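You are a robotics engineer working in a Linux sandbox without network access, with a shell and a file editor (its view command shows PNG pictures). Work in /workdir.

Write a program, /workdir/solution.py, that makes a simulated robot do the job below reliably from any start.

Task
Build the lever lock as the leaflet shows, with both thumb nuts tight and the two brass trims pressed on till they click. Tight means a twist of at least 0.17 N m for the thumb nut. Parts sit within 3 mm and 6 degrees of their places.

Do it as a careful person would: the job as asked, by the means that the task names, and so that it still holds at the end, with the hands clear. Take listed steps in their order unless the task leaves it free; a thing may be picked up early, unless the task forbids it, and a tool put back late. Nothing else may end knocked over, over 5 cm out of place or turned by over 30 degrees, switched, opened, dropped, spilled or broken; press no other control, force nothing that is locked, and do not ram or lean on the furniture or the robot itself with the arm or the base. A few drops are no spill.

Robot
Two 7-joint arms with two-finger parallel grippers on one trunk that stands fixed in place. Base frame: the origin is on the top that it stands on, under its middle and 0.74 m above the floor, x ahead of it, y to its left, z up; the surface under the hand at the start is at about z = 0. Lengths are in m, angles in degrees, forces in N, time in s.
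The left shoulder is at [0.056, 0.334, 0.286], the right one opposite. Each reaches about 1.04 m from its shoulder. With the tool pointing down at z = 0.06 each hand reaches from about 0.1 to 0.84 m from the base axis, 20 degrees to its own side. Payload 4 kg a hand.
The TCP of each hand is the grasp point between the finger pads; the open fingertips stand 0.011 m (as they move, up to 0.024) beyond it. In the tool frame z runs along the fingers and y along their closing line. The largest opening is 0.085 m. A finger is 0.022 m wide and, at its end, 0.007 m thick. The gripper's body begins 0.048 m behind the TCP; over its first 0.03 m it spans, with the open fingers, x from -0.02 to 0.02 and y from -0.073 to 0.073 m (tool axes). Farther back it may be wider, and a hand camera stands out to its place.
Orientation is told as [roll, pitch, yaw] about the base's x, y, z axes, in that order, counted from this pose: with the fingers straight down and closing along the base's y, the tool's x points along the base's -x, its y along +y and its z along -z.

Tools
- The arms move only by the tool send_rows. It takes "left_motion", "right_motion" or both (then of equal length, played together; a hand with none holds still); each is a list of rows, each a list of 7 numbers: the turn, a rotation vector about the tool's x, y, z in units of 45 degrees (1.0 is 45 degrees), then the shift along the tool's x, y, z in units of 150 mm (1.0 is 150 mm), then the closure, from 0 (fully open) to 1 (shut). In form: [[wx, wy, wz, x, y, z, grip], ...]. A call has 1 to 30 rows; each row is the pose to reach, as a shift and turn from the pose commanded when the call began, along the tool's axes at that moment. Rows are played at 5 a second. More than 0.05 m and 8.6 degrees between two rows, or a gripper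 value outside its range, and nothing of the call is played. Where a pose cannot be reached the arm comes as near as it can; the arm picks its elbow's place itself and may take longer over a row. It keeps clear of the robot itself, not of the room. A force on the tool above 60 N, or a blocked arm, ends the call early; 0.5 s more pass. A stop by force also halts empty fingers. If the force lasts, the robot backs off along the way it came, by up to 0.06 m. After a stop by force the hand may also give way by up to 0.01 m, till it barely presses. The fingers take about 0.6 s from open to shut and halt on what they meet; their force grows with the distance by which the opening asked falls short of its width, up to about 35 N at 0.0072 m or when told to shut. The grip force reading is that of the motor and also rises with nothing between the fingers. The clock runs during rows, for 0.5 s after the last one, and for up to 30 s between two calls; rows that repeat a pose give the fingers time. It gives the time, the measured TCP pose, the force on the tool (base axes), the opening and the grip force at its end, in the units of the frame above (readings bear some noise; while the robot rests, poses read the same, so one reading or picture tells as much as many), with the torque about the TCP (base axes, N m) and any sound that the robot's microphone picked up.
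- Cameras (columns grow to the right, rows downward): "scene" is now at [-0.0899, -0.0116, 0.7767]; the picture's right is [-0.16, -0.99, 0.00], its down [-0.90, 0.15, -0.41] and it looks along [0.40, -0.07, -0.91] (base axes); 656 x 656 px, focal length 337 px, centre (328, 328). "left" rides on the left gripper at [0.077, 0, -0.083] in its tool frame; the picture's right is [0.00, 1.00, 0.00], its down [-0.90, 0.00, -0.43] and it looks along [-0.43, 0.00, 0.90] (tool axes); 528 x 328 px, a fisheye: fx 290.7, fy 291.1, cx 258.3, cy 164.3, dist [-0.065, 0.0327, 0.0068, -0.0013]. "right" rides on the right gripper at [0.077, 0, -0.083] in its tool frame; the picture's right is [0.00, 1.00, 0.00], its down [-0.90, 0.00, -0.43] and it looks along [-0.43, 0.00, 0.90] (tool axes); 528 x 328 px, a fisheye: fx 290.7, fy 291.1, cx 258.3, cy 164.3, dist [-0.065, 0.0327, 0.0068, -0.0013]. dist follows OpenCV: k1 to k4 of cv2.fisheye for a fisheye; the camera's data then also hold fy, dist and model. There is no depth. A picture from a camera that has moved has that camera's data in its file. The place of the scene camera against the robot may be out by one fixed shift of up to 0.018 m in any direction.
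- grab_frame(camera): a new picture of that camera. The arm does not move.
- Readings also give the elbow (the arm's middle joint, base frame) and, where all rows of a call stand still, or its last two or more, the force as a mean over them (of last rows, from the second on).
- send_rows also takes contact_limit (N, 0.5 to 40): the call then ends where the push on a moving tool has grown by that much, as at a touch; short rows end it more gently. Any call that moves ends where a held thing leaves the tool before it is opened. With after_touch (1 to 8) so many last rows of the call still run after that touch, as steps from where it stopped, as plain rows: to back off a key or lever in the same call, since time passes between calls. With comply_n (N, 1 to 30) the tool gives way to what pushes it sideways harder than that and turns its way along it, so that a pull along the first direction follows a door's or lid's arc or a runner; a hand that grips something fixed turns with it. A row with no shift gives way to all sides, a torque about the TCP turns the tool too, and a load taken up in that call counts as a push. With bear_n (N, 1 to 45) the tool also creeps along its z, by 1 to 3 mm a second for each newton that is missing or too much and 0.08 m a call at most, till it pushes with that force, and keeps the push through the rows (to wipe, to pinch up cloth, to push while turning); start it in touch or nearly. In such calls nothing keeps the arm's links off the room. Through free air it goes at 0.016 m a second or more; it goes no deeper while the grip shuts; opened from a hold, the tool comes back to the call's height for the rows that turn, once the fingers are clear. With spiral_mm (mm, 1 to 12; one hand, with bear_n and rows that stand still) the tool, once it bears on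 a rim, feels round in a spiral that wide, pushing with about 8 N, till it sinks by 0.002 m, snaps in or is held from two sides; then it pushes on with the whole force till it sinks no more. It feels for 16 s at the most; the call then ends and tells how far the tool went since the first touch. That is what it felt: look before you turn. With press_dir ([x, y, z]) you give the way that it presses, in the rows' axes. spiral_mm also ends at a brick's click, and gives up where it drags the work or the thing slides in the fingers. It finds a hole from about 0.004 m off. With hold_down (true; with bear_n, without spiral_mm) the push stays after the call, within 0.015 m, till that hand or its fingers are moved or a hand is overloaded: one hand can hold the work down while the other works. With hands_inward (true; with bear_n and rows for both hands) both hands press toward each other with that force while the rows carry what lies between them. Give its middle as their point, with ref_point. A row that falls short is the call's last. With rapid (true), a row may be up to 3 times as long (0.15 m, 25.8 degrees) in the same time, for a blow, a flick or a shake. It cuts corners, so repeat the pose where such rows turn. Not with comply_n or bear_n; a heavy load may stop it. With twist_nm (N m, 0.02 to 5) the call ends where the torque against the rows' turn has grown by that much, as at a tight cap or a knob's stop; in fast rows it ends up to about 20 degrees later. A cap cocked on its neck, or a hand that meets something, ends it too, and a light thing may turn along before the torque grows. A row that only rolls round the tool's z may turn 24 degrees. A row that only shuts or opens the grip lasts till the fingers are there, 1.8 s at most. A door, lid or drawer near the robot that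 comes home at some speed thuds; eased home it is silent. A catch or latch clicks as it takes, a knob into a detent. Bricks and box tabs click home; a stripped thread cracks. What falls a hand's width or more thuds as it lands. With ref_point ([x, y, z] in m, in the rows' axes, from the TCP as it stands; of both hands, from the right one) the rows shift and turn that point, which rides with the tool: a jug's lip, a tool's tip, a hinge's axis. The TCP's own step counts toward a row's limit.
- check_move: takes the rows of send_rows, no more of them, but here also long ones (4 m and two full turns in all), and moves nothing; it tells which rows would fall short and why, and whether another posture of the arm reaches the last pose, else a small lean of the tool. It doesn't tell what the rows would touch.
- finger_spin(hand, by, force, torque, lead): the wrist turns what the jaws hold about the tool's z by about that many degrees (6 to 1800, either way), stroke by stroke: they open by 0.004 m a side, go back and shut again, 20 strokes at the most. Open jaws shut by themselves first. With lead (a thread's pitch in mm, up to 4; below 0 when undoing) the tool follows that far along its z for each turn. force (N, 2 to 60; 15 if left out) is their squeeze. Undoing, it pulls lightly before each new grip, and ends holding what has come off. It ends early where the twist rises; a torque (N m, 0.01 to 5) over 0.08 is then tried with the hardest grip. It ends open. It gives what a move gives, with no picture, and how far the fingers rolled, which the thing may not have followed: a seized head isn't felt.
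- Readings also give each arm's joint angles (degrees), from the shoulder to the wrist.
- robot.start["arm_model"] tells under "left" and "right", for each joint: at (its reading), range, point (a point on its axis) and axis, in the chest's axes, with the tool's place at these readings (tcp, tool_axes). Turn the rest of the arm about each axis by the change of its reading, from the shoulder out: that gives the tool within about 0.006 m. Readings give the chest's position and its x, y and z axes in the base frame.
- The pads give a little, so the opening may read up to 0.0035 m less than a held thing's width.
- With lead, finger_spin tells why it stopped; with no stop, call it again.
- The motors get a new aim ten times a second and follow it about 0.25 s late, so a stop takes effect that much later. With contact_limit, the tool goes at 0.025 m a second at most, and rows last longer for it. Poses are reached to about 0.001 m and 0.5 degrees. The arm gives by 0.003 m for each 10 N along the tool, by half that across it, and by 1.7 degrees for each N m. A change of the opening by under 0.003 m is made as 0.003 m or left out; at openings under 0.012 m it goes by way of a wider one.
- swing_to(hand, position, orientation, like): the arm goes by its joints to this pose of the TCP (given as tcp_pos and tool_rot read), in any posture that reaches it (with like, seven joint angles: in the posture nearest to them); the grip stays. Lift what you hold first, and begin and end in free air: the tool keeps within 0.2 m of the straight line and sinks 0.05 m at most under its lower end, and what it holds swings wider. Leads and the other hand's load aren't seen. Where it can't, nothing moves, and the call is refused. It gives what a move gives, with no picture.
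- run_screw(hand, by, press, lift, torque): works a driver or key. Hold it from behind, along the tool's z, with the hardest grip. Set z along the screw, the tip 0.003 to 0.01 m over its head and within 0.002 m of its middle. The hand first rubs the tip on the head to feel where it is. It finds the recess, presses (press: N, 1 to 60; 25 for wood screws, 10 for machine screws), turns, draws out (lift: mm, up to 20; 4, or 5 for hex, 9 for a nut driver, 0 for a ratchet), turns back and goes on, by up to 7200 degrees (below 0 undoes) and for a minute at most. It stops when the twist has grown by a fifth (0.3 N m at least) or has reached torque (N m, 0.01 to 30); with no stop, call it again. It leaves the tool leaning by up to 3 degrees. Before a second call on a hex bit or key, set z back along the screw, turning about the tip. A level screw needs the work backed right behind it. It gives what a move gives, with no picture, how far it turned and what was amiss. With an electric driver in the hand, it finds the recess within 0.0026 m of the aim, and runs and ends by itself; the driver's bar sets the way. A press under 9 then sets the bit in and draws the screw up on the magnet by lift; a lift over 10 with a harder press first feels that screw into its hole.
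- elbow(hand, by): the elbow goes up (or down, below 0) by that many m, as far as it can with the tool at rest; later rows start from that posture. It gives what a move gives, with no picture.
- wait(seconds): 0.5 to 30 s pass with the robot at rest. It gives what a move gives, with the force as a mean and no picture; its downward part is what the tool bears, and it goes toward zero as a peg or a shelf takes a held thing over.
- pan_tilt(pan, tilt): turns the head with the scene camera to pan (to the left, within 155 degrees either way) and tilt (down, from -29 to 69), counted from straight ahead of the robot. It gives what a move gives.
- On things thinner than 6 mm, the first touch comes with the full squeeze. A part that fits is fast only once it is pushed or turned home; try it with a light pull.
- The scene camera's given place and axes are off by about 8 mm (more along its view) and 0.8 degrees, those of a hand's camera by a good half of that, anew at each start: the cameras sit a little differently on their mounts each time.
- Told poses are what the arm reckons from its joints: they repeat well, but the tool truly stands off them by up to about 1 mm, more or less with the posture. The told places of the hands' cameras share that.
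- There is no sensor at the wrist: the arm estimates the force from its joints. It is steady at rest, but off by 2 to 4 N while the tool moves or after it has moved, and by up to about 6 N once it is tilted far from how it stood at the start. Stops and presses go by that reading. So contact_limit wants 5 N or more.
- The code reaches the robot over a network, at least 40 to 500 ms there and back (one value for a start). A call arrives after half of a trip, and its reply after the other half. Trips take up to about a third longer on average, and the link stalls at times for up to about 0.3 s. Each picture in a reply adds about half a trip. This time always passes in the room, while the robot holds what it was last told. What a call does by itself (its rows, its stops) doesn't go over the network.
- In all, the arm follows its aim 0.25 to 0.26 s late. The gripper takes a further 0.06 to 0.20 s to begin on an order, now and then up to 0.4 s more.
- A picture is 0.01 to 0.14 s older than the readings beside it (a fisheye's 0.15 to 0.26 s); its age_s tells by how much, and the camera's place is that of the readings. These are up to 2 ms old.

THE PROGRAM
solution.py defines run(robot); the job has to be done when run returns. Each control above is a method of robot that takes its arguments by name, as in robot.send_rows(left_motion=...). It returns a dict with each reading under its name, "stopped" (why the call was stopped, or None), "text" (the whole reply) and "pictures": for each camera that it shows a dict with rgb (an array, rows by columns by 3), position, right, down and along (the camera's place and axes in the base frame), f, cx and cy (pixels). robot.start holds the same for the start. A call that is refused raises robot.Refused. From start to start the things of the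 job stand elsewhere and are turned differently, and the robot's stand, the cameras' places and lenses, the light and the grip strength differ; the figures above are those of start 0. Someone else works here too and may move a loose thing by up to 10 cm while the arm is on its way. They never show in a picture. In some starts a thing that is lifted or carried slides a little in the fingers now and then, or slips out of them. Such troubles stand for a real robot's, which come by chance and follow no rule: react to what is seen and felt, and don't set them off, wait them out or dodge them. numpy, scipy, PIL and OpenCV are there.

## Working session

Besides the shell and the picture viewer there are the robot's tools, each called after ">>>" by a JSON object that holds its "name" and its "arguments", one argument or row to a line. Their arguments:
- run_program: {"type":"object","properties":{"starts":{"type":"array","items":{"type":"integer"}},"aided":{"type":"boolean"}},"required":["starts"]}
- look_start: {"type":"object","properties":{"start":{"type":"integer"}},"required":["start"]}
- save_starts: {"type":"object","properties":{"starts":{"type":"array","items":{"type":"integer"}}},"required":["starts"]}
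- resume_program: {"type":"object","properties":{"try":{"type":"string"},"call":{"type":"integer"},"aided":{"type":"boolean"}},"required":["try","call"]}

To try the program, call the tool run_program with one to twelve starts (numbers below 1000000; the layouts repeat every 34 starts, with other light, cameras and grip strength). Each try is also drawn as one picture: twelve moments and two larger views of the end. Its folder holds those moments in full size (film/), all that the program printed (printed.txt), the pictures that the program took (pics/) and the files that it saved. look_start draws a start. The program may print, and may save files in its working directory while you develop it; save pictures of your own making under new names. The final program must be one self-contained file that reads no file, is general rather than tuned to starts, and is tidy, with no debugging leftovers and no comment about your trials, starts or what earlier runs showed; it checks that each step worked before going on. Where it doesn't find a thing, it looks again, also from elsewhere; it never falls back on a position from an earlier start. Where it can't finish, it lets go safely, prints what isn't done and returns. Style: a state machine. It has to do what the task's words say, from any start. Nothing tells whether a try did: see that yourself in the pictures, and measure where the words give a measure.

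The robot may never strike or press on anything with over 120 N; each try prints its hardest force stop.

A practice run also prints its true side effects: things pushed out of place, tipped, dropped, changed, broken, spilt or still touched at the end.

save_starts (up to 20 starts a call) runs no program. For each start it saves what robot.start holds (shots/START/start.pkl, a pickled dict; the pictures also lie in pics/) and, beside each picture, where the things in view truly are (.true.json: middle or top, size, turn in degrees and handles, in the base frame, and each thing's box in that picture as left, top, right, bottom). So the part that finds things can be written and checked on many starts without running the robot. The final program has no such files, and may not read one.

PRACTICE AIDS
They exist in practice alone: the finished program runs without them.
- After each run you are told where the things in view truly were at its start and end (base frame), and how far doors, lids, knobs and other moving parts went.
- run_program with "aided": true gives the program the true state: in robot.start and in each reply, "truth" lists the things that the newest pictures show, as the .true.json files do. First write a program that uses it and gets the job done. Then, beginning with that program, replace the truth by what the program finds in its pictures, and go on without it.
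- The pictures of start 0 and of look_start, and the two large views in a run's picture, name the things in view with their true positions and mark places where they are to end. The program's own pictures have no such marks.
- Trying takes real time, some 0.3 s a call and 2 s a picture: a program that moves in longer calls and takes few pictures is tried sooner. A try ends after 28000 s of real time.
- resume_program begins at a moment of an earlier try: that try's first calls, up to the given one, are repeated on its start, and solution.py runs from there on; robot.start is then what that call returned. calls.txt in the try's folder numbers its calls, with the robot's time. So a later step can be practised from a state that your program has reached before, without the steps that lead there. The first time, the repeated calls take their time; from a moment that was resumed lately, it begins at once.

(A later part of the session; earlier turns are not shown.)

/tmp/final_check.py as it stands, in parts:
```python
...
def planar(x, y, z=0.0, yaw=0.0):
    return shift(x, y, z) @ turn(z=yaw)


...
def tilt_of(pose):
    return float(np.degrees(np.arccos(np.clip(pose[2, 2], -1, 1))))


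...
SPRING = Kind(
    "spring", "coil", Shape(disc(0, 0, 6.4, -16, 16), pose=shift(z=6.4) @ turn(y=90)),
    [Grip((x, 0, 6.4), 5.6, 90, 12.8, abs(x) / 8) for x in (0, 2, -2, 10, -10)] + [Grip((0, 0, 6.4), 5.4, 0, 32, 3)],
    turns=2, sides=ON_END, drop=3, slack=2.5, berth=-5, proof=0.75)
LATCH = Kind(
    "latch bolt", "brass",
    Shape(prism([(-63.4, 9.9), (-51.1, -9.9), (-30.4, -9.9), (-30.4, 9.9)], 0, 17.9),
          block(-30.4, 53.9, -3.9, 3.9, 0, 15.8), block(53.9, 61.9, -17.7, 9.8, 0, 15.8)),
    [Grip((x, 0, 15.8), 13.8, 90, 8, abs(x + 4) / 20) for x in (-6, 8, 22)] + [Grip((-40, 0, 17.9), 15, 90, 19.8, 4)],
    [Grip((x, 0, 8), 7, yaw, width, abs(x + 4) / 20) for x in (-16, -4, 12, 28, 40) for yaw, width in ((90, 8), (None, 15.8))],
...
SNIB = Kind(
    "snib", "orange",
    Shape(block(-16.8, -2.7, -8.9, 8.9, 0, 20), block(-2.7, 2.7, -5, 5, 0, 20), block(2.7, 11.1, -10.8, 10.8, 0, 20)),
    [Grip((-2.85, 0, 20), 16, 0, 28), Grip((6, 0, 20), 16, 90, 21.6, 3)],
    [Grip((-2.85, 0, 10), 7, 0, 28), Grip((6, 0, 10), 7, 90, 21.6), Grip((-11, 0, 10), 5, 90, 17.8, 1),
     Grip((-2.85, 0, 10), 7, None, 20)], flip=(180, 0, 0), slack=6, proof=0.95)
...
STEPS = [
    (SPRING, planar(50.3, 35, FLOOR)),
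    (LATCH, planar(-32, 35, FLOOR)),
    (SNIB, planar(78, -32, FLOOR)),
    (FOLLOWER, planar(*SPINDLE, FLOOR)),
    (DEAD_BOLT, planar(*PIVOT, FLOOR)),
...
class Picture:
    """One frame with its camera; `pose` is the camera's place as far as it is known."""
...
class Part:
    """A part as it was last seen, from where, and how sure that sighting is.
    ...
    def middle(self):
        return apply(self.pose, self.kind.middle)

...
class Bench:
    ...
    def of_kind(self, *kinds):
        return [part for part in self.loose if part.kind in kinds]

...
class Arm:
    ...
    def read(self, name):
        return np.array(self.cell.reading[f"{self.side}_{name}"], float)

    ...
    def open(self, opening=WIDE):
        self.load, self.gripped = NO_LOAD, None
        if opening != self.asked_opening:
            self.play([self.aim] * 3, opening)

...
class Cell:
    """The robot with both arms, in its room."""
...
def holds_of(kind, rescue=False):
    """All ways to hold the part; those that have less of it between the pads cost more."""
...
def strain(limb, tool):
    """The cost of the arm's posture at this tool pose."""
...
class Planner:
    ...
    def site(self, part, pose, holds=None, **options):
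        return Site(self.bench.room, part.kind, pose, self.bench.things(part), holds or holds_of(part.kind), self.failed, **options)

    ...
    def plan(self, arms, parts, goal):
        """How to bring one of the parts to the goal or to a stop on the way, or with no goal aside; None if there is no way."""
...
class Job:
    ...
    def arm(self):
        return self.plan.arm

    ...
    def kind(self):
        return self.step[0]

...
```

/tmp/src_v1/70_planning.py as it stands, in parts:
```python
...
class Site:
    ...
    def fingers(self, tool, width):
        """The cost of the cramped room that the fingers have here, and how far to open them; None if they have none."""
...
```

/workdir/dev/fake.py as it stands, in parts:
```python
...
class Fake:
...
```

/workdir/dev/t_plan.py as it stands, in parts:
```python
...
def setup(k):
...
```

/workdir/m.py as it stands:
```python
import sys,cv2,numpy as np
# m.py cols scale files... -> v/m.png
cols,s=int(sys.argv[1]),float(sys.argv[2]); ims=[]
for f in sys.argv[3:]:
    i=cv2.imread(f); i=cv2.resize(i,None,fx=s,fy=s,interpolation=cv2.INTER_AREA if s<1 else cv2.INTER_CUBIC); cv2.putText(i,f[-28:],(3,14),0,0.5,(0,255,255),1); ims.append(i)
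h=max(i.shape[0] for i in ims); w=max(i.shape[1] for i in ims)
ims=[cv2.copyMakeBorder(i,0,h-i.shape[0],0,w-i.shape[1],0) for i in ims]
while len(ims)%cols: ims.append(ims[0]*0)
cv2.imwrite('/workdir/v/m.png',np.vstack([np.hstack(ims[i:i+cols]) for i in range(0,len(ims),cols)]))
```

View /workdir/v/a.png

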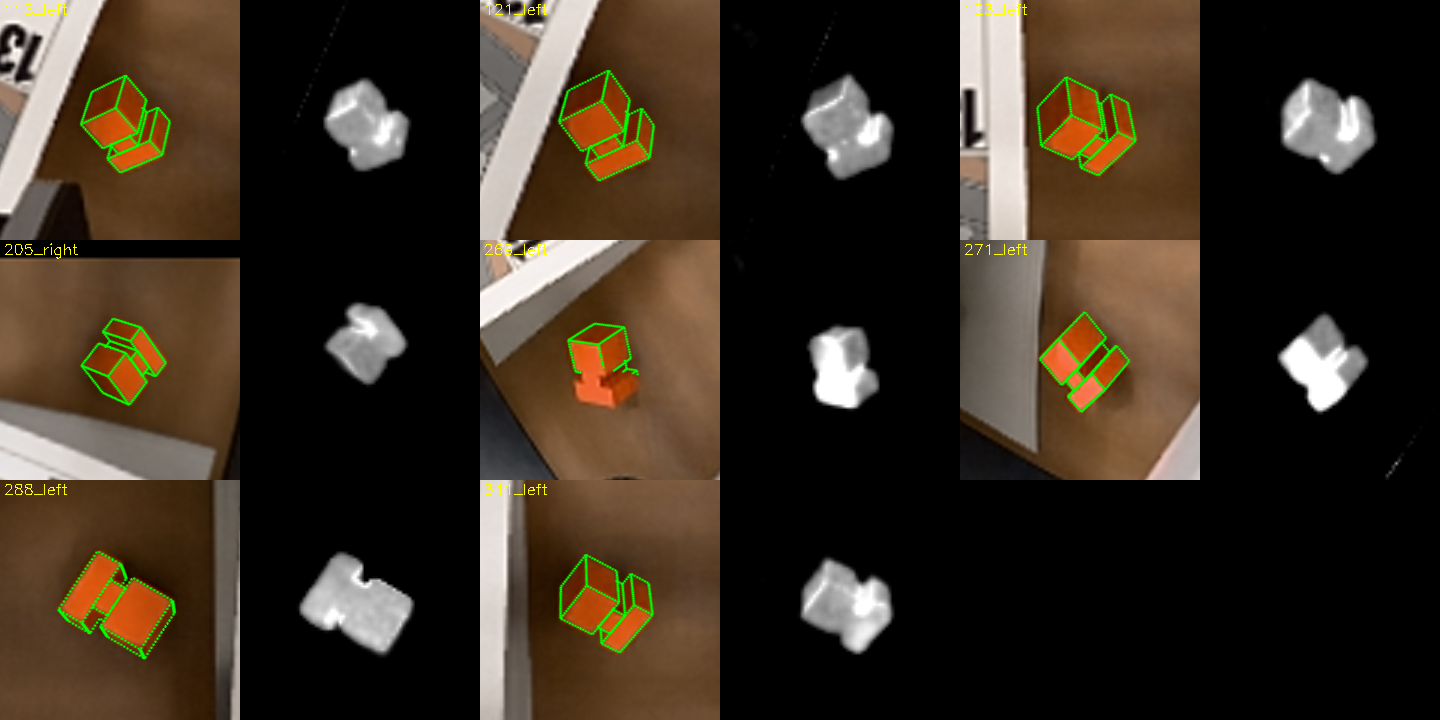

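```bash
cd /workdir && cat src/70_planning.py | cut -c1-170; cat dev/t_dead.py | head -60; cat dev/fake.py | head -30
```

```text
# ----------------------------------------------------------------------------------------------
# Choosing how to hold a part so that it can be both taken and put in its place
# ----------------------------------------------------------------------------------------------

# Ways to hold a part, as arrays: the tool's poses in the part's axes, the part's widths, the costs,
# and numbers that are alike where the tool is turned alike.
Holds = collections.namedtuple("Holds", "tools widths costs attitudes")
Stand = collections.namedtuple("Stand", "cost tool opening pose")
Plan = collections.namedtuple("Plan", "cost part arm held width take put final")

LEANS = [0, *(sign * lean for lean in (5, 10, 15, 20, *range(28, 180, 8)) for sign in (1, -1))]
STEEPEST = 60.5
STROKE, POKE = 96, 13


def holds_from(rows):
    tools, widths, costs = map(np.array, zip(*rows))
    _, attitudes = np.unique(np.round(tools[:, :3, :3] * 50).astype(int).reshape(-1, 9), axis=0, return_inverse=True)
    return Holds(tools, widths, costs, attitudes.ravel())


@functools.cache
def holds_of(kind, rescue=False):
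    """All ways to hold the part; those that have less of it between the pads cost more."""
    rows = []
    for grip, side, lean in itertools.product([*kind.grips, *kind.rescue * rescue], (-90, 90)[:1 + kind.turns % 2], LEANS):
        closing = turn(y=90) if grip.yaw is None else turn(z=grip.yaw)
        tool = shift(*grip.point) @ closing @ tool_at((0, 0, 0), side, lean)
        acrosses = (0, 4, -4, 7.5, -7.5, 9, -9)[:7 if rescue or kind in LEVERS else 5]
        for (rank, share), across in itertools.product(enumerate((1, 0.78, 0.57, 0.42, 0.25)), acrosses):
            if grip.depth * share > 2:
                rows.append((tool @ shift(across, 0, grip.depth * share - tip_depth(grip.width)), grip.width,
                             grip.cost + 0.6 * rank + abs(across) / 5 + 4 * (kind is KNOB and lean < -10)))
    return holds_from(rows)


def way_out(tool):
    """The steepest direction in which the pads slide off what they hold."""
    return unit(UP - tool[:3, 1] * tool[2, 1])


def backed(tool, distance):
    return shift(*way_out(tool) * distance) @ tool


def swung(start, end):
    """The shortest turn from one direction to another."""
    return turn(*unit(np.cross(start, end) + (1e-9, 0, 0)) * np.degrees(np.arccos(np.clip(start @ end, -1, 1))))


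def load_of(kind, held):
    """Balls round a part that is held in this pose of the tool's axes."""
    box = np.array(list(itertools.product(*np.linspace(kind.shape.points.min(0), kind.shape.points.max(0), 3).T)))
    return np.c_[apply(held, box), np.full(len(box), 4)]


@functools.cache
def outer_faces(kind):
    """The faces of the part's hull, each as its normal divided by its distance from the centre of mass."""
    planes = np.unique(ConvexHull(kind.shape.points - kind.shape.centre).equations.round(3), axis=0)
    return planes[:, :3] / -planes[:, 3:]


def tumbles(kind, tool, width, tried):
    """Ways to let go of a part that is held so: the directions in its axes that point down, the heights and the costs.

    What counts most is how near to a good rest the part will topple. Directions near the `tried` ones cost more."""
    good = np.array([-(rest @ twin)[2, :3] for rest in kind.rests[:None if kind in (KEY, KNOB) else 1] for twin in kind.twins])
    slants = [(turn(z=yaw) @ turn(y=slant))[:3, 2] for slant in (25, 42, 55) for yaw in range(0, 360, 45)]
    downs = np.r_[[good[np.argmax(good @ tool[:3, 2])]], np.array([UP, *slants]) @ tool[:3, :3].T]
    faces, landed = outer_faces(kind), downs[:, None] + 0.13 * np.r_[np.eye(3), -np.eye(3)]
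    for _ in range(6):
        landed = unit(faces[np.argmax(landed @ faces.T, -1)])
    part, hand = ((points @ downs.T).max(0) for points in (kind.shape.points, apply(tool, hand_corners(width + 10))))
    heights, upright = np.maximum(0, 0.8 + hand - part), downs @ tool[:3, 2]
    costs = 12 * np.arccos(np.clip((landed @ good.T).max(-1), -1, 1)).mean(1) + 2 * np.arccos(np.clip((downs @ good.T).max(1), -1, 1))
    costs += 4 * sum(downs @ old > 0.96 for old in tried)
    usable = (upright > 0.52) & (np.ptp(kind.shape.points @ downs.T, axis=0) < 100)
    return downs, heights, np.where(usable, costs + heights / 3 + 2 * (1 - upright), np.inf)


def strokes(nut, tool):
    """The poses between which the tool turns to run the nut down."""
    return [about(nut, share * STROKE) @ tool for share in (-0.5, 0, 0.5)]


def strain(limb, tool):
    """The cost of the arm's posture at this tool pose."""
    bend = limb.bend(tool)
    if not 22 < bend < 146:
        return np.inf
    roll, across = abs(limb.sketch(tool)[6]), length(tool[:2, 3] - limb.shoulder[:2] * (1, -1))
    cost = max(0, 45 - bend) / 15 + max(0, bend - 135) / 10 + roll / 400 + max(0, roll - 150) / 8
    return cost + np.interp(across, (80, 140, 280), (12, 1.4, 0))


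class Site:
    """A pose at which a part is to be taken or put, among the things round it.

    At its `seat` in the lock a steep slant costs more, and a nut needs room for the hand's strokes.
    Only the holds with the indices `among` are thought of. In a tight spot the fingers may come down `askew`,
    opened wider, and turn the part by that angle as they shut. Their closing line may slope by the sine `roll`.
    Tool poses near the `failed` ones cost more. The pads open by `play` more than the part's width as they pass it."""

    def __init__(self, room, kind, pose, things, holds, failed, seat=False, among=slice(None), askew=0, roll=0.6, play=1.5):
        self.room, self.kind, self.pose, self.holds, self.failed, self.seat = room, kind, pose, holds, failed, seat
        self.around, self.owns, self.play = Relief(apply(pose, kind.middle), things), {}, play
        self.wider, pose = round(26 * np.tan(np.radians(abs(askew)))), about(pose @ shift(*kind.middle), askew) @ pose
        self.poses, self.strains = pose @ np.array(kind.twins), {}
        slants = np.full((len(holds.costs), len(self.poses)), np.inf)
        if not askew or self.around.headroom(apply(pose, 0.8 * kind.shape.points + 0.2 * kind.middle)) > 0:
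            slants[among] = self._slants(self.poses @ holds.tools[among, None], holds.widths[among, None] + self.wider, roll)
        self.costs = slants / 12 + (np.maximum(slants - 20, 0) / 6 if seat else 0) + np.sqrt(abs(askew)) / 2
        self.floors = self.costs.min(1)
        self.fingers, self.reaches = functools.cache(self._fingers), functools.cache(self._reaches)

    def _own_room(self, points, way=UP):
        """How far the points could go on against this direction before one of them meets the part itself."""
        key = tuple(np.round(way * 30))
        if key not in self.owns:
            frame = shift(z=300) @ swung(way, UP) @ shift(*-apply(self.pose, self.kind.middle))
            self.owns[key] = frame, Relief(frame[:3, 3] * 0, [(self.kind.shape, frame @ self.pose)])
        frame, relief = self.owns[key]
        return relief.headroom(apply(frame, points))

    def _slants(self, tools, widths, roll):
        """How much each of these tool poses slants, the closing line's slope counted in; infinite where it is of no use."""
        slants, slopes = np.degrees(np.arccos(np.clip(-tools[..., 2, 2], -1, 1))), np.abs(tools[..., 2, 1])
        usable = (slants <= STEEPEST) & (slopes < roll)
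        for width in np.unique(widths):
            some = usable & (widths == width)
            near, clear = (hand_corners(width + play) @ tools[some][:, :3, :3].transpose(0, 2, 1) + tools[some][:, None, :3, 3]
                           for play in (1.5, self.play))
            usable[some] = (self.around.headroom(near) > 0) & ((self._own_room(clear) > 0) | (slopes[some] > 0.03))
        return np.where(usable, slants + 20 * slopes, np.inf)

    def _fingers(self, hold, twin):
        """The cost of the cramped room that the fingers have here, and how far to open them; None if they have none."""
        tool, width = self.poses[twin] @ self.holds.tools[hold], self.holds.widths[hold] + self.wider
        way = way_out(tool)
        if self._own_room(apply(tool, hand_points(width + self.play)), way) < 0:
            return None
        for cost, spare, margin in ((0, 10, 3), (0.3, 6, 2.5), (0.8, 4.5, 1.5), (1.6, 4, 0.5), (3, 3, 0), (6, 1, 0)):
            points = apply(tool, hand_points(width - self.wider, width + spare))
            swept = points + np.arange(0, 61 if way[2] < 0.999 else 1, 10)[:, None, None] * way
            if self.around.headroom(swept, margin).min() > 0.4 and self._own_room(points[-2 * len(FINGER_BODY.points):], way) > 0:
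                if self.room.clearance(points[::7]) > margin:
                    cost += sum(3 for old in self.failed if np.all(apart(old, tool) < (8, 12)))
                    return cost, max(width + max(spare, 3), 12.5)
        return None

    def _reaches(self, limb, hold, twin):
        """Whether the arm can come down here."""
        tool = self.poses[twin] @ self.holds.tools[hold]
        turns = strokes(self.poses[twin], tool) if self.seat and self.kind is NUT else []
        way = [backed(tool, 45), tool] if abs(tool[2, 1]) > 0.05 else [tool]
        return bool(self.room.stance(limb, [raised(way[0], load_of(self.kind, inverse(self.holds.tools[hold]))), *way, *turns]))

    def stand(self, arm, hold, limit=np.inf):
        """The best way under the limit for this arm to stand here with the hold of this index; None if there is none."""
        best, twins = None, np.flatnonzero(self.costs[hold] < limit)
        attitudes = {twin: (arm.side, twin, self.holds.attitudes[hold]) for twin in twins}
        for twin, attitude in attitudes.items():
            if attitude not in self.strains:
                self.strains[attitude] = strain(arm.limb, self.poses[twin] @ self.holds.tools[hold])
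        for cost, twin in sorted((self.costs[hold, twin] + self.strains[attitudes[twin]], twin) for twin in twins):
            if cost < limit and (room := self.fingers(hold, twin)) and cost + room[0] < limit:
                if self.reaches(arm.limb, hold, twin):
                    limit = cost + room[0]
                    best = Stand(limit, self.poses[twin] @ self.holds.tools[hold], room[1], self.poses[twin])
                else:
                    self.strains[attitudes[twin]] = np.inf
        return best

    def handy(self, arms):
        """Indices of the holds that can be used here, as far as the tool's attitude tells."""
        holds, found = np.argsort(self.holds.costs + self.floors)[:np.isfinite(self.floors).sum()], set()
        for hold, attitude in zip(holds, self.holds.attitudes[holds]):
            if attitude not in found and any(self.stand(arm, hold) for arm in arms):
                found.add(attitude)
        return holds[np.isin(self.holds.attitudes[holds], list(found))]


def best_plan(arms, part, here, there, limit=np.inf):
    """The cheapest way under the limit for one arm to bring the part from one site to the other, or None."""
    best, holds = None, here.holds
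    floors = holds.costs + here.floors + there.floors
    for hold in np.argsort(floors):
        if floors[hold] >= limit:
            break
        for arm in arms:
            put = there.stand(arm, hold, limit - holds.costs[hold] - here.floors[hold])
            take = put and here.stand(arm, hold, limit - holds.costs[hold] - put.cost)
            if take:
                limit = holds.costs[hold] + take.cost + put.cost
                best = Plan(limit, part, arm, inverse(holds.tools[hold]), holds.widths[hold], take, put, there.seat)
    return best


class Planner:
    def __init__(self, bench):
        self.bench, self.failed, self.tumbled, self.begun = bench, [], [], 0.0

    def in_time(self, options, seconds):
        """The options that come up before the present plan has taken this long."""
        return itertools.takewhile(lambda _: time.process_time() < self.begun + seconds, options)

    def site(self, part, pose, holds=None, **options):
        return Site(self.bench.room, part.kind, pose, self.bench.things(part), holds or holds_of(part.kind), self.failed, **options)

    def free_spots(self, part):
        """Places on the bench where the part can be set down, those with most room and nearest the case first."""
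        spots = apply(self.bench.case, grid(range(-400, 341, 30), range(-280, 181, 30), 0))
        things = [apply(self.bench.case, CASE.points[::5]), *(other.points for other in self.bench.loose if other is not part)]
        room = self.bench.room
        gaps = np.min([cdist(spots[:, :2], np.concatenate(things)[:, :2]).min(1), room.workplace(spots),
                       room.robot(spots + 100 * UP) - 40], 0) - part.kind.radius
        covered = np.any([Delaunay(points[:, :2]).find_simplex(spots[:, :2]) >= 0 for points in things], 0)
        costs = length(spots - self.bench.case[:3, 3]) - 5 * np.minimum(gaps, 50)
        return spaced((spots[index] for index in np.argsort(costs) if gaps[index] > 12 and not covered[index]), 80)

    def stops(self, part, spot):
        """The poses in which the part can rest at this spot."""
        return [planar(*spot, yaw) @ rest for rest in part.kind.rests
                for yaw in range(0, 360 // (part.kind.turns if abs(rest[2, 2]) > 0.99 else 1), 45)]

    def plan(self, arms, parts, goal):
        """How to bring one of the parts to the goal or to a stop on the way, or with no goal aside; None if there is no way."""
        first, self.begun = parts[0], time.process_time()
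        if goal is None or (first.strayed and first.kind not in (KEY, KNOB) and first.kind.tilt(first.pose) > 12):
            return self.rescue(arms, first)
        there = self.site(first, goal, seat=True)
        best = self._cheapest(arms, [(part, self.site(part, part.pose)) for part in parts], there)
        if not best or best.take.opening < best.width + 3.5:
            skews = [(part, self.site(part, part.pose, askew=askew)) for askew in (12, -12, 24, -24, 36, -36)
                     for part in parts if part.kind.turns < ROUND or 10 < tilt_of(part.pose) < 170]
            best = self._cheapest(arms, skews, there, best)
        return best or self.rescue(arms, first)

    def _cheapest(self, arms, heres, there, best=None):
        for part, here in self.in_time(heres, 50):
            best = best_plan(arms, part, here, there, best.cost if best else np.inf) or best
        if best and (best.cost < 10 or len(heres) > 2):
            return best
        puts, limit = there.handy(arms), best.cost - 3 if best else np.inf
        for part, here in self.in_time(heres, 60):
            takes = here.handy(arms)
            for count, spot in enumerate(self.in_time(self.free_spots(part)[:24] if len(takes) and len(puts) else [], 60)):
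                if best and count > 2 - len(heres):
                    break
                for stop in self.stops(part, spot):
                    second = best_plan(arms, part, self.site(part, stop, among=puts), there, limit)
                    first = second and best_plan(arms, part, here, self.site(part, stop, among=takes), limit - second.cost)
                    if first:
                        best, limit = first, first.cost + second.cost - 1
        return best

    def stand(self, plan, pose, **options):
        """The stand for the plan's arm and hold with the part in this pose; None if there is none."""
        holds = holds_from([(inverse(plan.held), plan.width, 0)])
        return self.site(plan.part, pose, holds, play=4, **options).stand(plan.arm, 0)

    def rescue(self, arms, part):
        """How to take a part that lies badly and to let it go at a free spot, as near to upright as can be; or None."""
        holds, best, tried = holds_of(part.kind, rescue=True), None, set()
        ends = functools.cache(lambda hold: tumbles(part.kind, holds.tools[hold], holds.widths[hold], self.tumbled)[2].min())
        for askew in self.in_time((0, 15, -15, 30, -30), 100):
            here = self.site(part, part.pose, holds, askew=askew)
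            floors = {hold: holds.costs[hold] + here.floors[hold] + ends(hold) for hold in np.flatnonzero(np.isfinite(here.floors))}
            for hold, arm in itertools.product(sorted(floors, key=floors.get), arms):
                limit, attitude = best.cost if best else np.inf, (arm.side, holds.attitudes[hold])
                if floors[hold] >= limit or len(tried) > (8 if best else 40):
                    break
                if attitude not in tried and (take := here.stand(arm, hold, limit - holds.costs[hold] - ends(hold))):
                    tried.add(attitude)
                    best = self.way_down(Plan(holds.costs[hold] + take.cost, part, arm, inverse(holds.tools[hold]),
                                              holds.widths[hold], take, None, False), limit) or best
        return best

    def way_down(self, plan, limit=np.inf):
        """The plan changed so that it lets the held part go on the bench; None if that cannot be done under the limit."""
        kind, spots = plan.part.kind, self.free_spots(plan.part)[:6]
        for down, height, cost in sorted(zip(*tumbles(kind, inverse(plan.held), plan.width, self.tumbled)), key=lambda way: way[2]):
            for spot in spots if plan.cost + cost < limit else []:
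                poses = (planar(*spot[:2], height, yaw) @ kind.resting(swung(down, -UP)) for yaw in range(0, 360, 45))
                if stands := [stand for pose in poses if (stand := self.stand(plan, pose, roll=0.85))]:
                    return plan._replace(cost=plan.cost + cost, put=min(stands, key=lambda stand: stand.cost), final=False)
        return None

    def pokes(self, arms, part):
        """Arms and tool poses that have both fingertips on a fitted part, beside its hole; the best first."""
        top = *part.kind.middle[:2], part.kind.shape.high[2] + 1
        holds = holds_from([(tool_at(top, yaw, lean) @ shift(-11 * np.sign(lean), 0, -tip_depth(POKE)), POKE, 0)
                            for yaw in range(0, 360 // part.kind.turns, 30) for lean in LEANS[:11]])
        site = self.site(part, part.pose, holds)
        options = [(stand.cost + rank - tilt_of(stand.tool) / 4, arm, stand.tool) for rank, arm in enumerate(arms)
                   for hold in range(len(holds.costs)) if (stand := site.stand(arm, hold))]
        if not options:
            raise NoWay("no hand gets there to press")
        return [option[1:] for option in sorted(options, key=lambda option: option[0])]
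# a part falls at a random place between where it lay and the case: does the planner get it to its seat?
exec(open('/workdir/dev/fake.py').read())
src=open('/workdir/dev/t_plan.py').read(); exec(src[src.index('KINDS='):src.index("if __name__")])
Arm.picture=lambda s,f: Picture(f,s.side,s.tool,s.opening)
def land(K,T,z=0):
    f=outer_faces(K); d=-T[2,:3]
    for _ in range(8): d=unit(f[np.argmax(f@d)])
    return planar(*apply(T,K.middle)[:2],z,0)@K.resting(swung(T[:3,:3]@d,-UP)@shift(*-T[:3,3])@T)
def test(k,seed):
  _,b=setup(k); cell=Cell(Fake(k)); pl=Planner(b); rng=np.random.default_rng(k+100*seed)
  for K,G in STEPS:
    old=b.of_kind(K)[:1]; b.loose=[q for q in b.loose if q not in old]
    origin=old[0].middle if old else pl.free_spots(Part(K,np.eye(4)))[rng.integers(12)]
    for _ in range(200):
        s=rng.uniform(0,1)**2; p=origin*(1-s)+b.case[:3,3]*s+rng.normal(0,25,3)
        side=K.rests[0] if rng.uniform()<0.5 else K.sides[rng.integers(len(K.sides))]
        T=land(K,planar(*p[:2],0,rng.uniform(0,360))@K.resting(side)); pts=apply(T,K.shape.points)
        rel=Relief(T[:3,3],b.things()); h=-rel.headroom(pts-(0,0,0))
        if h>0.5:
            T=shift(z=h)@T; pts=apply(T,K.shape.points); low=pts[pts[:,2]<h+0.5]
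            if h>9 or np.mean(rel.headroom(low[:,None])<0.6)<0.9: continue
        if b.ours(pts).all() and b.room.workplace(pts).min()>1: break
    else: b.fitted.append((K,G)); continue
    part=Part(K,T,1,strayed=True); b.loose.append(part); out=[]; t0=time.time(); ok=False; pl.tumbled.clear(); worst=0
    for _ in range(6):
        t1=time.time(); p=pl.plan(cell.arms,[part],b.case@shift(z=K.drop)@G); worst=max(worst,time.time()-t1)
        if not p: out.append('NONE'); break
        out.append(f'{p.arm.side[0]} w{p.width:.0f} {180-tilt_of(p.take.tool):.0f}/{180-tilt_of(p.put.tool):.0f} c{p.cost:.0f}')
        if p.final: ok=True; break
        if K.tilt(p.put.pose)>12: pl.tumbled.append(-p.put.pose[2,:3])
        part.pose=land(K,p.put.pose); out[-1]+=f'>{K.tilt(part.pose):.0f}'
    near=min((cdist(apply(T,K.shape.points[::3])[:,:2],apply(P,S.points[::3])[:,:2]).min() for S,P in b.things(part)))
    print('OK  ' if ok else 'DEAD',k,seed,K.name,'tilt %.0f'%K.tilt(T),'at',apply(inverse(b.case),apply(T,K.middle)).round(),'near %.0f room %.0f'%(near,b.room.clearance(apply(T,K.shape.points))),'%.0fs'%worst,*out,sep=' | ',flush=True)
    if not ok: pickle.dump((k,len(b.fitted),T),open(f'/tmp/dead_{k}_{seed}_{len(b.fitted)}.pkl','wb'))
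    b.loose.remove(part); b.fitted.append((K,G))
if __name__=='__main__':
  for k in range('ab'.index(sys.argv[1]),34,2): test(k,int(sys.argv[2]))
# kinematic stand-in for the robot, for testing planners offline
exec(open('/workdir/dev/tools.py').read())
class Fake:
    class Refused(Exception): pass
    def __init__(s,k):
        s.start=pickle.load(open(f'/workdir/shots/{k}/start.pkl','rb')); s.r=dict(s.start); s.t=0; s.log=[]
        s.L={h:Limb(s.start['arm_model'][h],np.array(s.start['chest position'])) for h in ('left','right')}
    def set(s,h,q):
        T=s.L[h].frames(q)[2]; s.r=dict(s.r); s.r[h+'_joint angles']=q; s.r[h+'_tcp_pos']=T[:3,3]/1000
        s.r[h+'_tool_rot']=Rotation.from_matrix((T@DOWN)[:3,:3]).as_euler('xyz',degrees=True); return s.r
    def swing_to(s,hand,position,orientation,like):
        d=np.abs(np.array(like)-s.r[hand+'_joint angles']).max(); s.t+=d/20+0.5; s.log.append((hand[0],round(d)))
        return s.set(hand,np.array(like))
    def send_rows(s,**k):
        for h in ('left','right'):
            if h+'_motion' in k:
                q=np.array(s.r[h+'_joint angles']); T=s.L[h].frames(q)[2]
                for row in k[h+'_motion']:
                    q=s.L[h].solve(q,T@shift(*np.array(row[3:6])*150)@turn(*np.array(row[:3])*45)); s.t+=0.2
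                s.set(h,q)
        s.t+=0.5
        return s.r
    def grab_frame(s,camera): return s.r
CASES=pickle.load(open('/workdir/dev/cases.pkl','rb'))
time.sleep=lambda t:None
```

```bash
cd /workdir && sed -n 1,30p dev/t_plan.py | cut -c1-220; cat > /tmp/t622b.py <<'E'
exec(open('/workdir/dev/fake.py').read())
src=open('/workdir/dev/t_plan.py').read(); exec(src[src.index('KINDS='):src.index("if __name__")])
Arm.picture=lambda s,f: Picture(f,s.side,s.tool,s.opening)
k=10
_,b=setup(k); cell=Cell(Fake(k)); pl=Planner(b)
print(b.case[:3,3],[ (p.kind.name,p.middle.round()) for p in b.of_kind(SNIB)])
b.loose=[q for q in b.loose if q.kind not in (SNIB,SPRING,LATCH)]; b.fitted=list(STEPS[:2])
T=planar(170.6,355.3,0,148)@SNIB.rests[0]
for strayed in (False,True):
    part=Part(SNIB,T,1,strayed=strayed); b.loose.append(part); t=time.time()
    p=pl.plan(cell.arms,[part],b.case@STEPS[2][1]); print(time.time()-t,p and (p.arm.side,p.cost,p.final,p.width,180-tilt_of(p.take.tool)))
    b.loose.remove(part)
part=Part(SNIB,T)
for rescue in (False,True):
  for askew in (0,12,-12,24,-24,36,-36):
    s=pl.site(part,T,holds_of(SNIB,rescue),askew=askew); H=s.holds
    fin=[(h,t) for h in range(len(H.costs)) for t in range(2) if np.isfinite(s.costs[h,t])]
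    fin=fin[::max(1,len(fin)//400)]
    f=[(h,t) for h,t in fin if s.fingers(h,t)]
    print(rescue,askew,len(fin),len(f),[sum(s.reaches(a.limb,h,t) for h,t in f[:40]) for a in cell.arms],[sum(np.isfinite(strain(a.limb,s.poses[t]@H.tools[h])) for h,t in f) for a in cell.arms])
E
python /tmp/t622b.py; sed -n 185,299p src/50_limb.py | cut -c1-170 | head -48
```

```text
exec(open('/workdir/dev/tools.py').read())
KINDS={K.name:K for K in [s[0] for s in STEPS]+BOARDS}
class A: pass
def setup(k):
    d=pickle.load(open(f'/workdir/dev/bench/{k}.pkl','rb')); C=d['case']; b=Bench(C,room_of(k,C))
    b.loose=[Part(KINDS[n],T,w) for n,T,w,_ in d['loose']]
    for K,T,t in true_poses(k):
        if K in (SPRING,BARREL,KEY) or (K is KNOB and t<5) or K in LEVERS:
            T=shift(z=-apply(T,K.shape.points)[:,2].min())@T if apply(T,K.shape.points)[:,2].min()<2 else T
            b.loose=[p for p in b.loose if p.kind is not K]+[Part(K,T)]
    s=pickle.load(open(f'/workdir/shots/{k}/start.pkl','rb')); c=A(); c.arms=[]
    for h in ('left','right'):
        a=A(); a.side=h; a.limb=Limb(s['arm_model'][h],np.array(s['chest position'])); c.arms.append(a)
    return c,b
if __name__=='__main__':
  for k in (list(map(int,sys.argv[1:])) if sys.argv[1] not in 'ab' else range('ab'.index(sys.argv[1]),34,2)):
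    c,b=setup(k); P=Planner(b); out=[]; t0=time.time()
    for K,G in STEPS:
        parts=b.of_kind(K)
        if parts:
            p=parts[0]; txt=''; t1=time.time()
            for _ in range(3):
                pl=P.plan(c.arms,parts,b.case@shift(z=K.drop)@G)
                if pl is None: txt+='NONE'; break
                txt+='%s%.0f/%.0f'%(pl.arm.side[0],pl.cost,180-tilt_of(pl.put.tool))
                p=pl.part
                if pl.final: break
                txt+='>'; p.pose=pl.put.pose
            if time.time()-t1>8: txt+='(%.0fs)'%(time.time()-t1)
            if 'NONE' in txt or 's' in txt or '>' in txt or pl.cost>5 or len(sys.argv)<3 and sys.argv[1] not in 'ab': out.append(K.name.replace(' lever','')+':'+txt)
[410.    -6.86   0.  ] [('snib', array([146., 266.,  10.]))]
88.92420148849487 None
90.4025206565857 None
False 0 411 0 [0, 0] [0, 0]
False 12 416 0 [0, 0] [0, 0]
False -12 416 0 [0, 0] [0, 0]
False 24 418 0 [0, 0] [0, 0]
False -24 418 0 [0, 0] [0, 0]
False 36 424 0 [0, 0] [0, 0]
False -36 424 0 [0, 0] [0, 0]
True 0 411 0 [0, 0] [0, 0]
True 12 431 0 [0, 0] [0, 0]
True -12 430 0 [0, 0] [0, 0]
True 24 402 0 [0, 0] [0, 0]
True -24 401 0 [0, 0] [0, 0]
True 36 417 0 [0, 0] [0, 0]
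True -36 417 0 [0, 0] [0, 0]
        centres, radii = balls[:, :3], balls[:, 3]
        return min((self.workplace(centres) - radii).min(), (self.robot(centres[3:]) - radii[3:]).min(),
                   ball_gap(balls[:5], balls[12:]))

    def stance(self, limb, tools, roomy=False):
        """Postures along the tool poses, taken one after the other; None if there are no easy, clear ones.

        If `roomy`, there must be space to spare, even for wide open fingers."""
        gap, balls = (20, slice(None)) if roomy else (4, slice(-5))
        for swivel in 0, 12, -12, 25, -25, 40, -40:
            if not all(limb.easy(limb.sketch(tool, swivel)) for tool in (tools[-1], tools[0])):
                continue
            path = [limb.solve(limb.sketch(tools[0], swivel), tools[0])]
            for start, end in zip(tools, tools[1:]):
                path += [limb.solve(path[-1], between(start, end, 0.5))]
                path += [limb.solve(path[-1], end)]
            if all(limb.easy(joints) and self.gap(arm_balls(limb, joints)[balls]) >= gap for joints in path):
                return path
        return None

    def route(self, limb, start, goal, load=NO_LOAD, other=None, effort=2500):
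        """Postures to swing through from start to goal, and the balls swept; None if there is no way."""
        def gap(joints):
            balls = arm_balls(limb, joints, load)
            return min(self.gap(balls), np.inf if other is None else ball_gap(balls, other) - 20,
                       (balls[:, 2] - balls[:, 3]).min() - TRAVEL_HEIGHT + 20)

        def leg(a, b):
            return np.linspace(a, b, int(np.abs(b - a).max() / 5) + 3)

        def clear(a, b, least=10):
            return all(gap(joints) >= min(least, *(ends + length(joints - [start, goal]) / 4)) for joints in leg(a, b)[::-1])

        ends = np.array([gap(start), gap(goal)]) - 2
        plain = (way for way in self._detours(limb, start, goal, (200, 340, 480)) if all(clear(*ab, 15) for ab in zip(way, way[1:])))
        way = next(plain, None) or self._explore(limb, start, goal, clear, effort)
        if way is None:
            return None
        return ([joints for ab in zip(way, way[1:]) for joints in self._hops(limb, *ab)],
                np.concatenate([arm_balls(limb, joints, load) for ab in zip(way, way[1:]) for joints in leg(*ab)]))

    @staticmethod
    def _explore(limb, start, goal, clear, effort):
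        """A way of clear legs, found by growing a tree of postures from each end; None if the trees do not meet."""
        random, trees = np.random.default_rng(), ([[start]], [[goal]])
        for count in range(effort):
            point = limb.shoulder + apply(turn(z=random.uniform(0, 360)), random.uniform((80, 0, -130), (480, 0, 280)))
            aim = limb.sketch(tool_at(point, *random.uniform((0, -30), (360, 30))), random.uniform(-50, 50))
```

```bash
cd /workdir && P=runs/040_start622/pics; python m.py 3 1 $P/113_left.png $P/271_left.png $P/288_left.png $P/123_left.png $P/125_left.png $P/205_right.png
```

```text
(no output)
```

View /workdir/v/m.png

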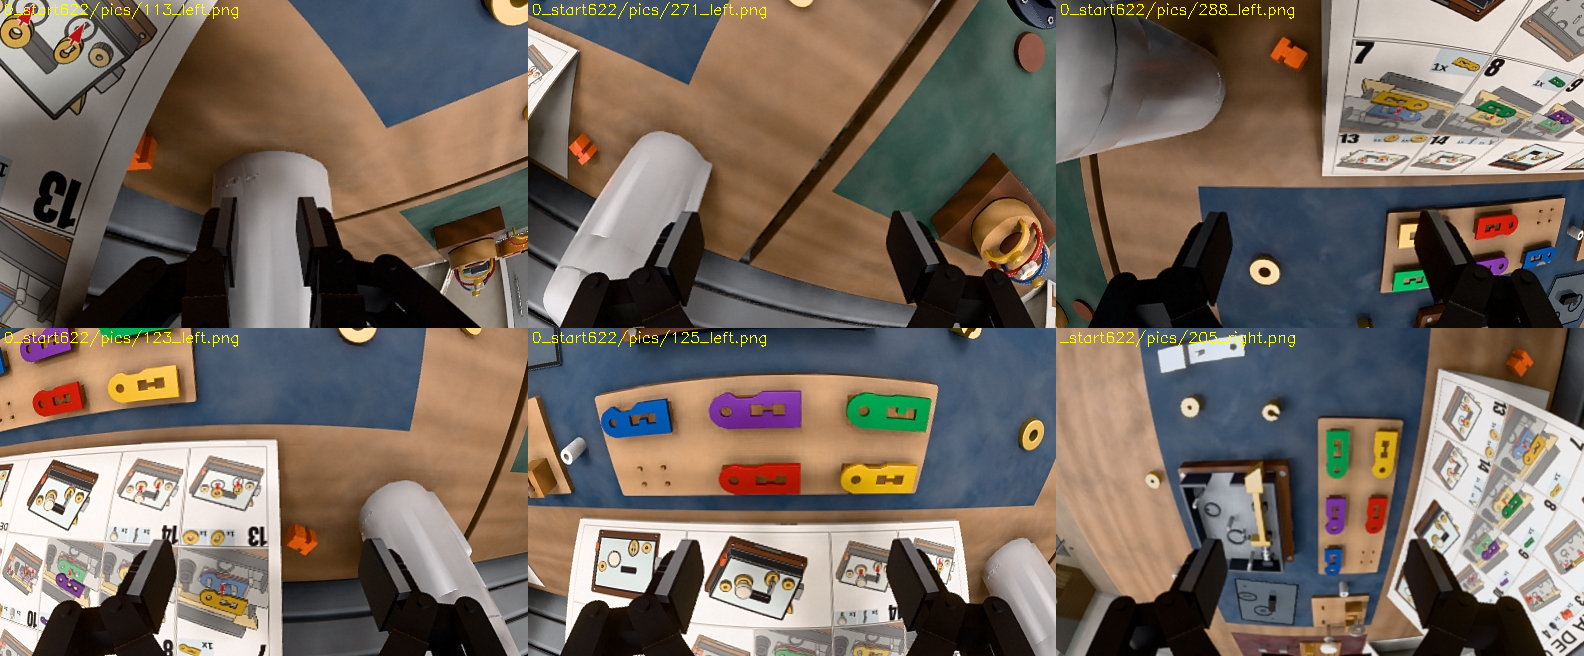

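```bash
cd /workdir; tail -n 175 runs/040_start612/calls.txt | sed 's/ s send_rows/r/; s/ s swing_to/w/; s/ s grab_frame/ PIC/' | tr '\n' ';'; ls runs/040_start612/pics | grep png | tail -24 | tr '\n' ' '; echo; grep -l "pop" runs/0[23]*/log.txt 2>/dev/null | head -20; grep -h -B3 -A3 "heard: pop" runs/03*/log.txt | cut -c1-170 | head -60
```

```text
600 1389.0r;601 1390.6r;602 1391.5r;603 1393.0r;604 1394.5r;605 1395.9r;606 1397.6r;607 1398.2 PIC;608 1400.6r;609 1402.3w;610 1404.1w;611 1405.6r;612 1409.0r;613 1410.6r;614 1416.3r;615 1418.0r;616 1419.7r;617 1421.5r;618 1423.2r;619 1424.3r;620 1426.3w;621 1427.8r;622 1428.3 PIC;623 1430.1r;624 1431.5r;625 1433.6r;626 1435.3r;627 1437.0r;628 1438.9r;629 1440.3w;630 1441.5w;631 1442.8w;632 1444.0w;633 1445.2w;634 1446.5r;635 1447.1 PIC;636 1448.8r;637 1451.0r;638 1452.6r;639 1453.5r;640 1455.2r;641 1456.8r;642 1458.1r;643 1459.9r;644 1460.4 PIC;645 1462.1r;646 1463.7w;647 1465.2r;648 1468.8r;649 1470.3r;650 1476.0r;651 1477.7r;652 1479.4r;653 1481.2r;654 1482.9r;655 1484.6r;656 1486.5r;657 1487.7r;658 1490.6w;659 1491.7r;660 1492.2 PIC;661 1494.0r;662 1495.0r;663 1498.7r;664 1500.2r;665 1502.0r;666 1505.8w;667 1506.9r;668 1508.2w;669 1509.3w;670 1510.6w;671 1511.8w;672 1513.2w;673 1514.4w;674 1515.7w;675 1516.8r;676 1517.3 PIC;677 1518.8r;678 1525.7r;679 1527.2r;680 1528.1r;681 1529.7r;682 1531.2r;683 1532.5r;684 1534.6r;685 1550.6w;686 1552.1r;687 1552.6 PIC;688 1555.2r;689 1556.2r;690 1561.2r;691 1562.7r;692 1564.4r;693 1566.0r;694 1567.4w;695 1568.7w;696 1570.2w;697 1571.6w;698 1573.0w;699 1574.2w;700 1575.6w;701 1576.9w;702 1578.2w;703 1579.5w;704 1581.0w;705 1582.4w;706 1583.7w;707 1585.1w;708 1586.4w;709 1587.8w;710 1589.1w;711 1590.5w;712 1591.9w;713 1593.8r;714 1594.7r;715 1596.9r;716 1598.3r;717 1599.2r;718 1600.8r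;719 1602.3r;720 1603.6r;721 1605.0r;722 1609.2w;723 1612.9w;724 1614.5r;725 1615.1 PIC;726 1617.2r;727 1618.2r;728 1621.5r;729 1623.3r;730 1625.1r;731 1626.4r;732 1626.9 PIC;733 1628.0r;734 1628.5 PIC;735 1630.3r;736 1630.8 PIC;737 1633.4r;738 1633.9 PIC;739 1635.6r;740 1636.1 PIC;741 1638.6r;742 1639.1 PIC;743 1641.6r;744 1642.1 PIC;745 1643.9r;746 1646.2w;747 1648.7r;748 1649.2 PIC;749 1651.1r;750 1657.8r;751 1658.8r;752 1659.9r;753 1661.0r;754 1662.1r;755 1663.2r;756 1664.4r;757 1665.5r;758 1666.7r;759 1667.8r;760 1668.9r;761 1670.0r;762 1671.1r;763 1672.3r;764 1673.4r;765 1674.5r;766 1675.7r;767 1677.2r;768 1678.3r;769 1679.2r;770 1681.2r;771 1682.7r;772 1684.0r;773 1685.8r;774 1686.3 PIC;504_left.png 508_left.png 525_left.png 574_right.png 591_right.png 633_left.png 655_left.png 664_left.png 679_left.png 692_left.png 702_left.png 718_right.png 734_right.png 746_right.png 785_left.png 792_left.png 794_left.png 796_left.png 798_left.png 800_left.png 802_left.png 804_left.png 808_left.png 834_left.png 
runs/027_start174/log.txt
```

```bash
cd /workdir && P=runs/040_start612/pics; python m.py 3 1 $P/655_left.png $P/664_left.png $P/679_left.png $P/692_left.png $P/702_left.png $P/734_right.png $P/808_left.png $P/834_left.png; grep -B6 -A3 "pop" runs/027_start174/log.txt | cut -c1-200 | head -40; grep -h "press" runs/03[79]*/log.txt | grep -v ">>" | cut -c1-120 | awk '{print $4,$5,$6,$7,$8,$9,$10,$11,$12,$13,$14}' | head -8; grep -c "press {" runs/03[79]*/log.txt | tr '\n' ' '
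```

```text
839 1871s >> approach 18
845 1899s close look 0.35 [-0.08 0.53 0.67] [0.50 -0.00 0.06] 2
845 1899s >> grasp 18
848 1905s down [0.21 -0.15 -0.22] 41.60 41.70
849 1907s closed 32.00 31.60 [6.50 -0.90 -2.10]
850 1908s >> carry 18
852 1911s !! swing_to None ['heard: pop']
863 1929s >> align 18
864 1929s held [0.86]
864 1929s align 0.56 [-0.51 -0.54 -0.12] held 0.86 [-0.13 0.22 -0.15] [-0.24 -0.25 -0.09]
{'snap'} [-7.30 10.10 35.20] [-0.04 -0.09 0.91] 0.00   
{'snap'} [-5.30 11.90 37.50] [0.26 -0.43 0.71] 0.00   
{'snap'} [-3.50 0.00 21.60] [-0.98 5.80 -0.46] 5.00   
{'snap'} [-3.60 -7.80 21.00] [0.16 0.50 0.21] 0.00   
{'snap'} [-1.90 -2.50 36.30] [0.30 0.03 0.06] 10.00   
{'snap'} [-3.00 -0.20 31.80] [0.19 -0.05 0.04] 5.00   
{'snap'} [-3.60 -4.80 24.10] [-0.29 0.38 0.31] 0.00   
{'snap'} [-7.30 6.60 27.30] [0.14 0.19 0.61] 0.00   
runs/037_start510/log.txt:2 runs/037_start512/log.txt:2 runs/037_start513/log.txt:2 runs/037_start514/log.txt:2 runs/037_start515/log.txt:2 runs/037_start520/log.txt:2 runs/037_start523/log.txt:2 runs/037_start524/log.txt:2 runs/037_start526/log.txt:2 runs/037_start528/log.txt:2 runs/039_start579/log.txt:2 runs/039_start584/log.txt:2 runs/039_start585/log.txt:2 runs/039_start586/log.txt:2 runs/039_start587/log.txt:2 runs/039_start589/log.txt:2 runs/039_start590/log.txt:2 runs/039_start595/log.txt:2 runs/039_start603/log.txt:2 runs/039_start607/log.txt:2 runs/039_start608/log.txt:2 runs/039_start609/log.txt:2 
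```

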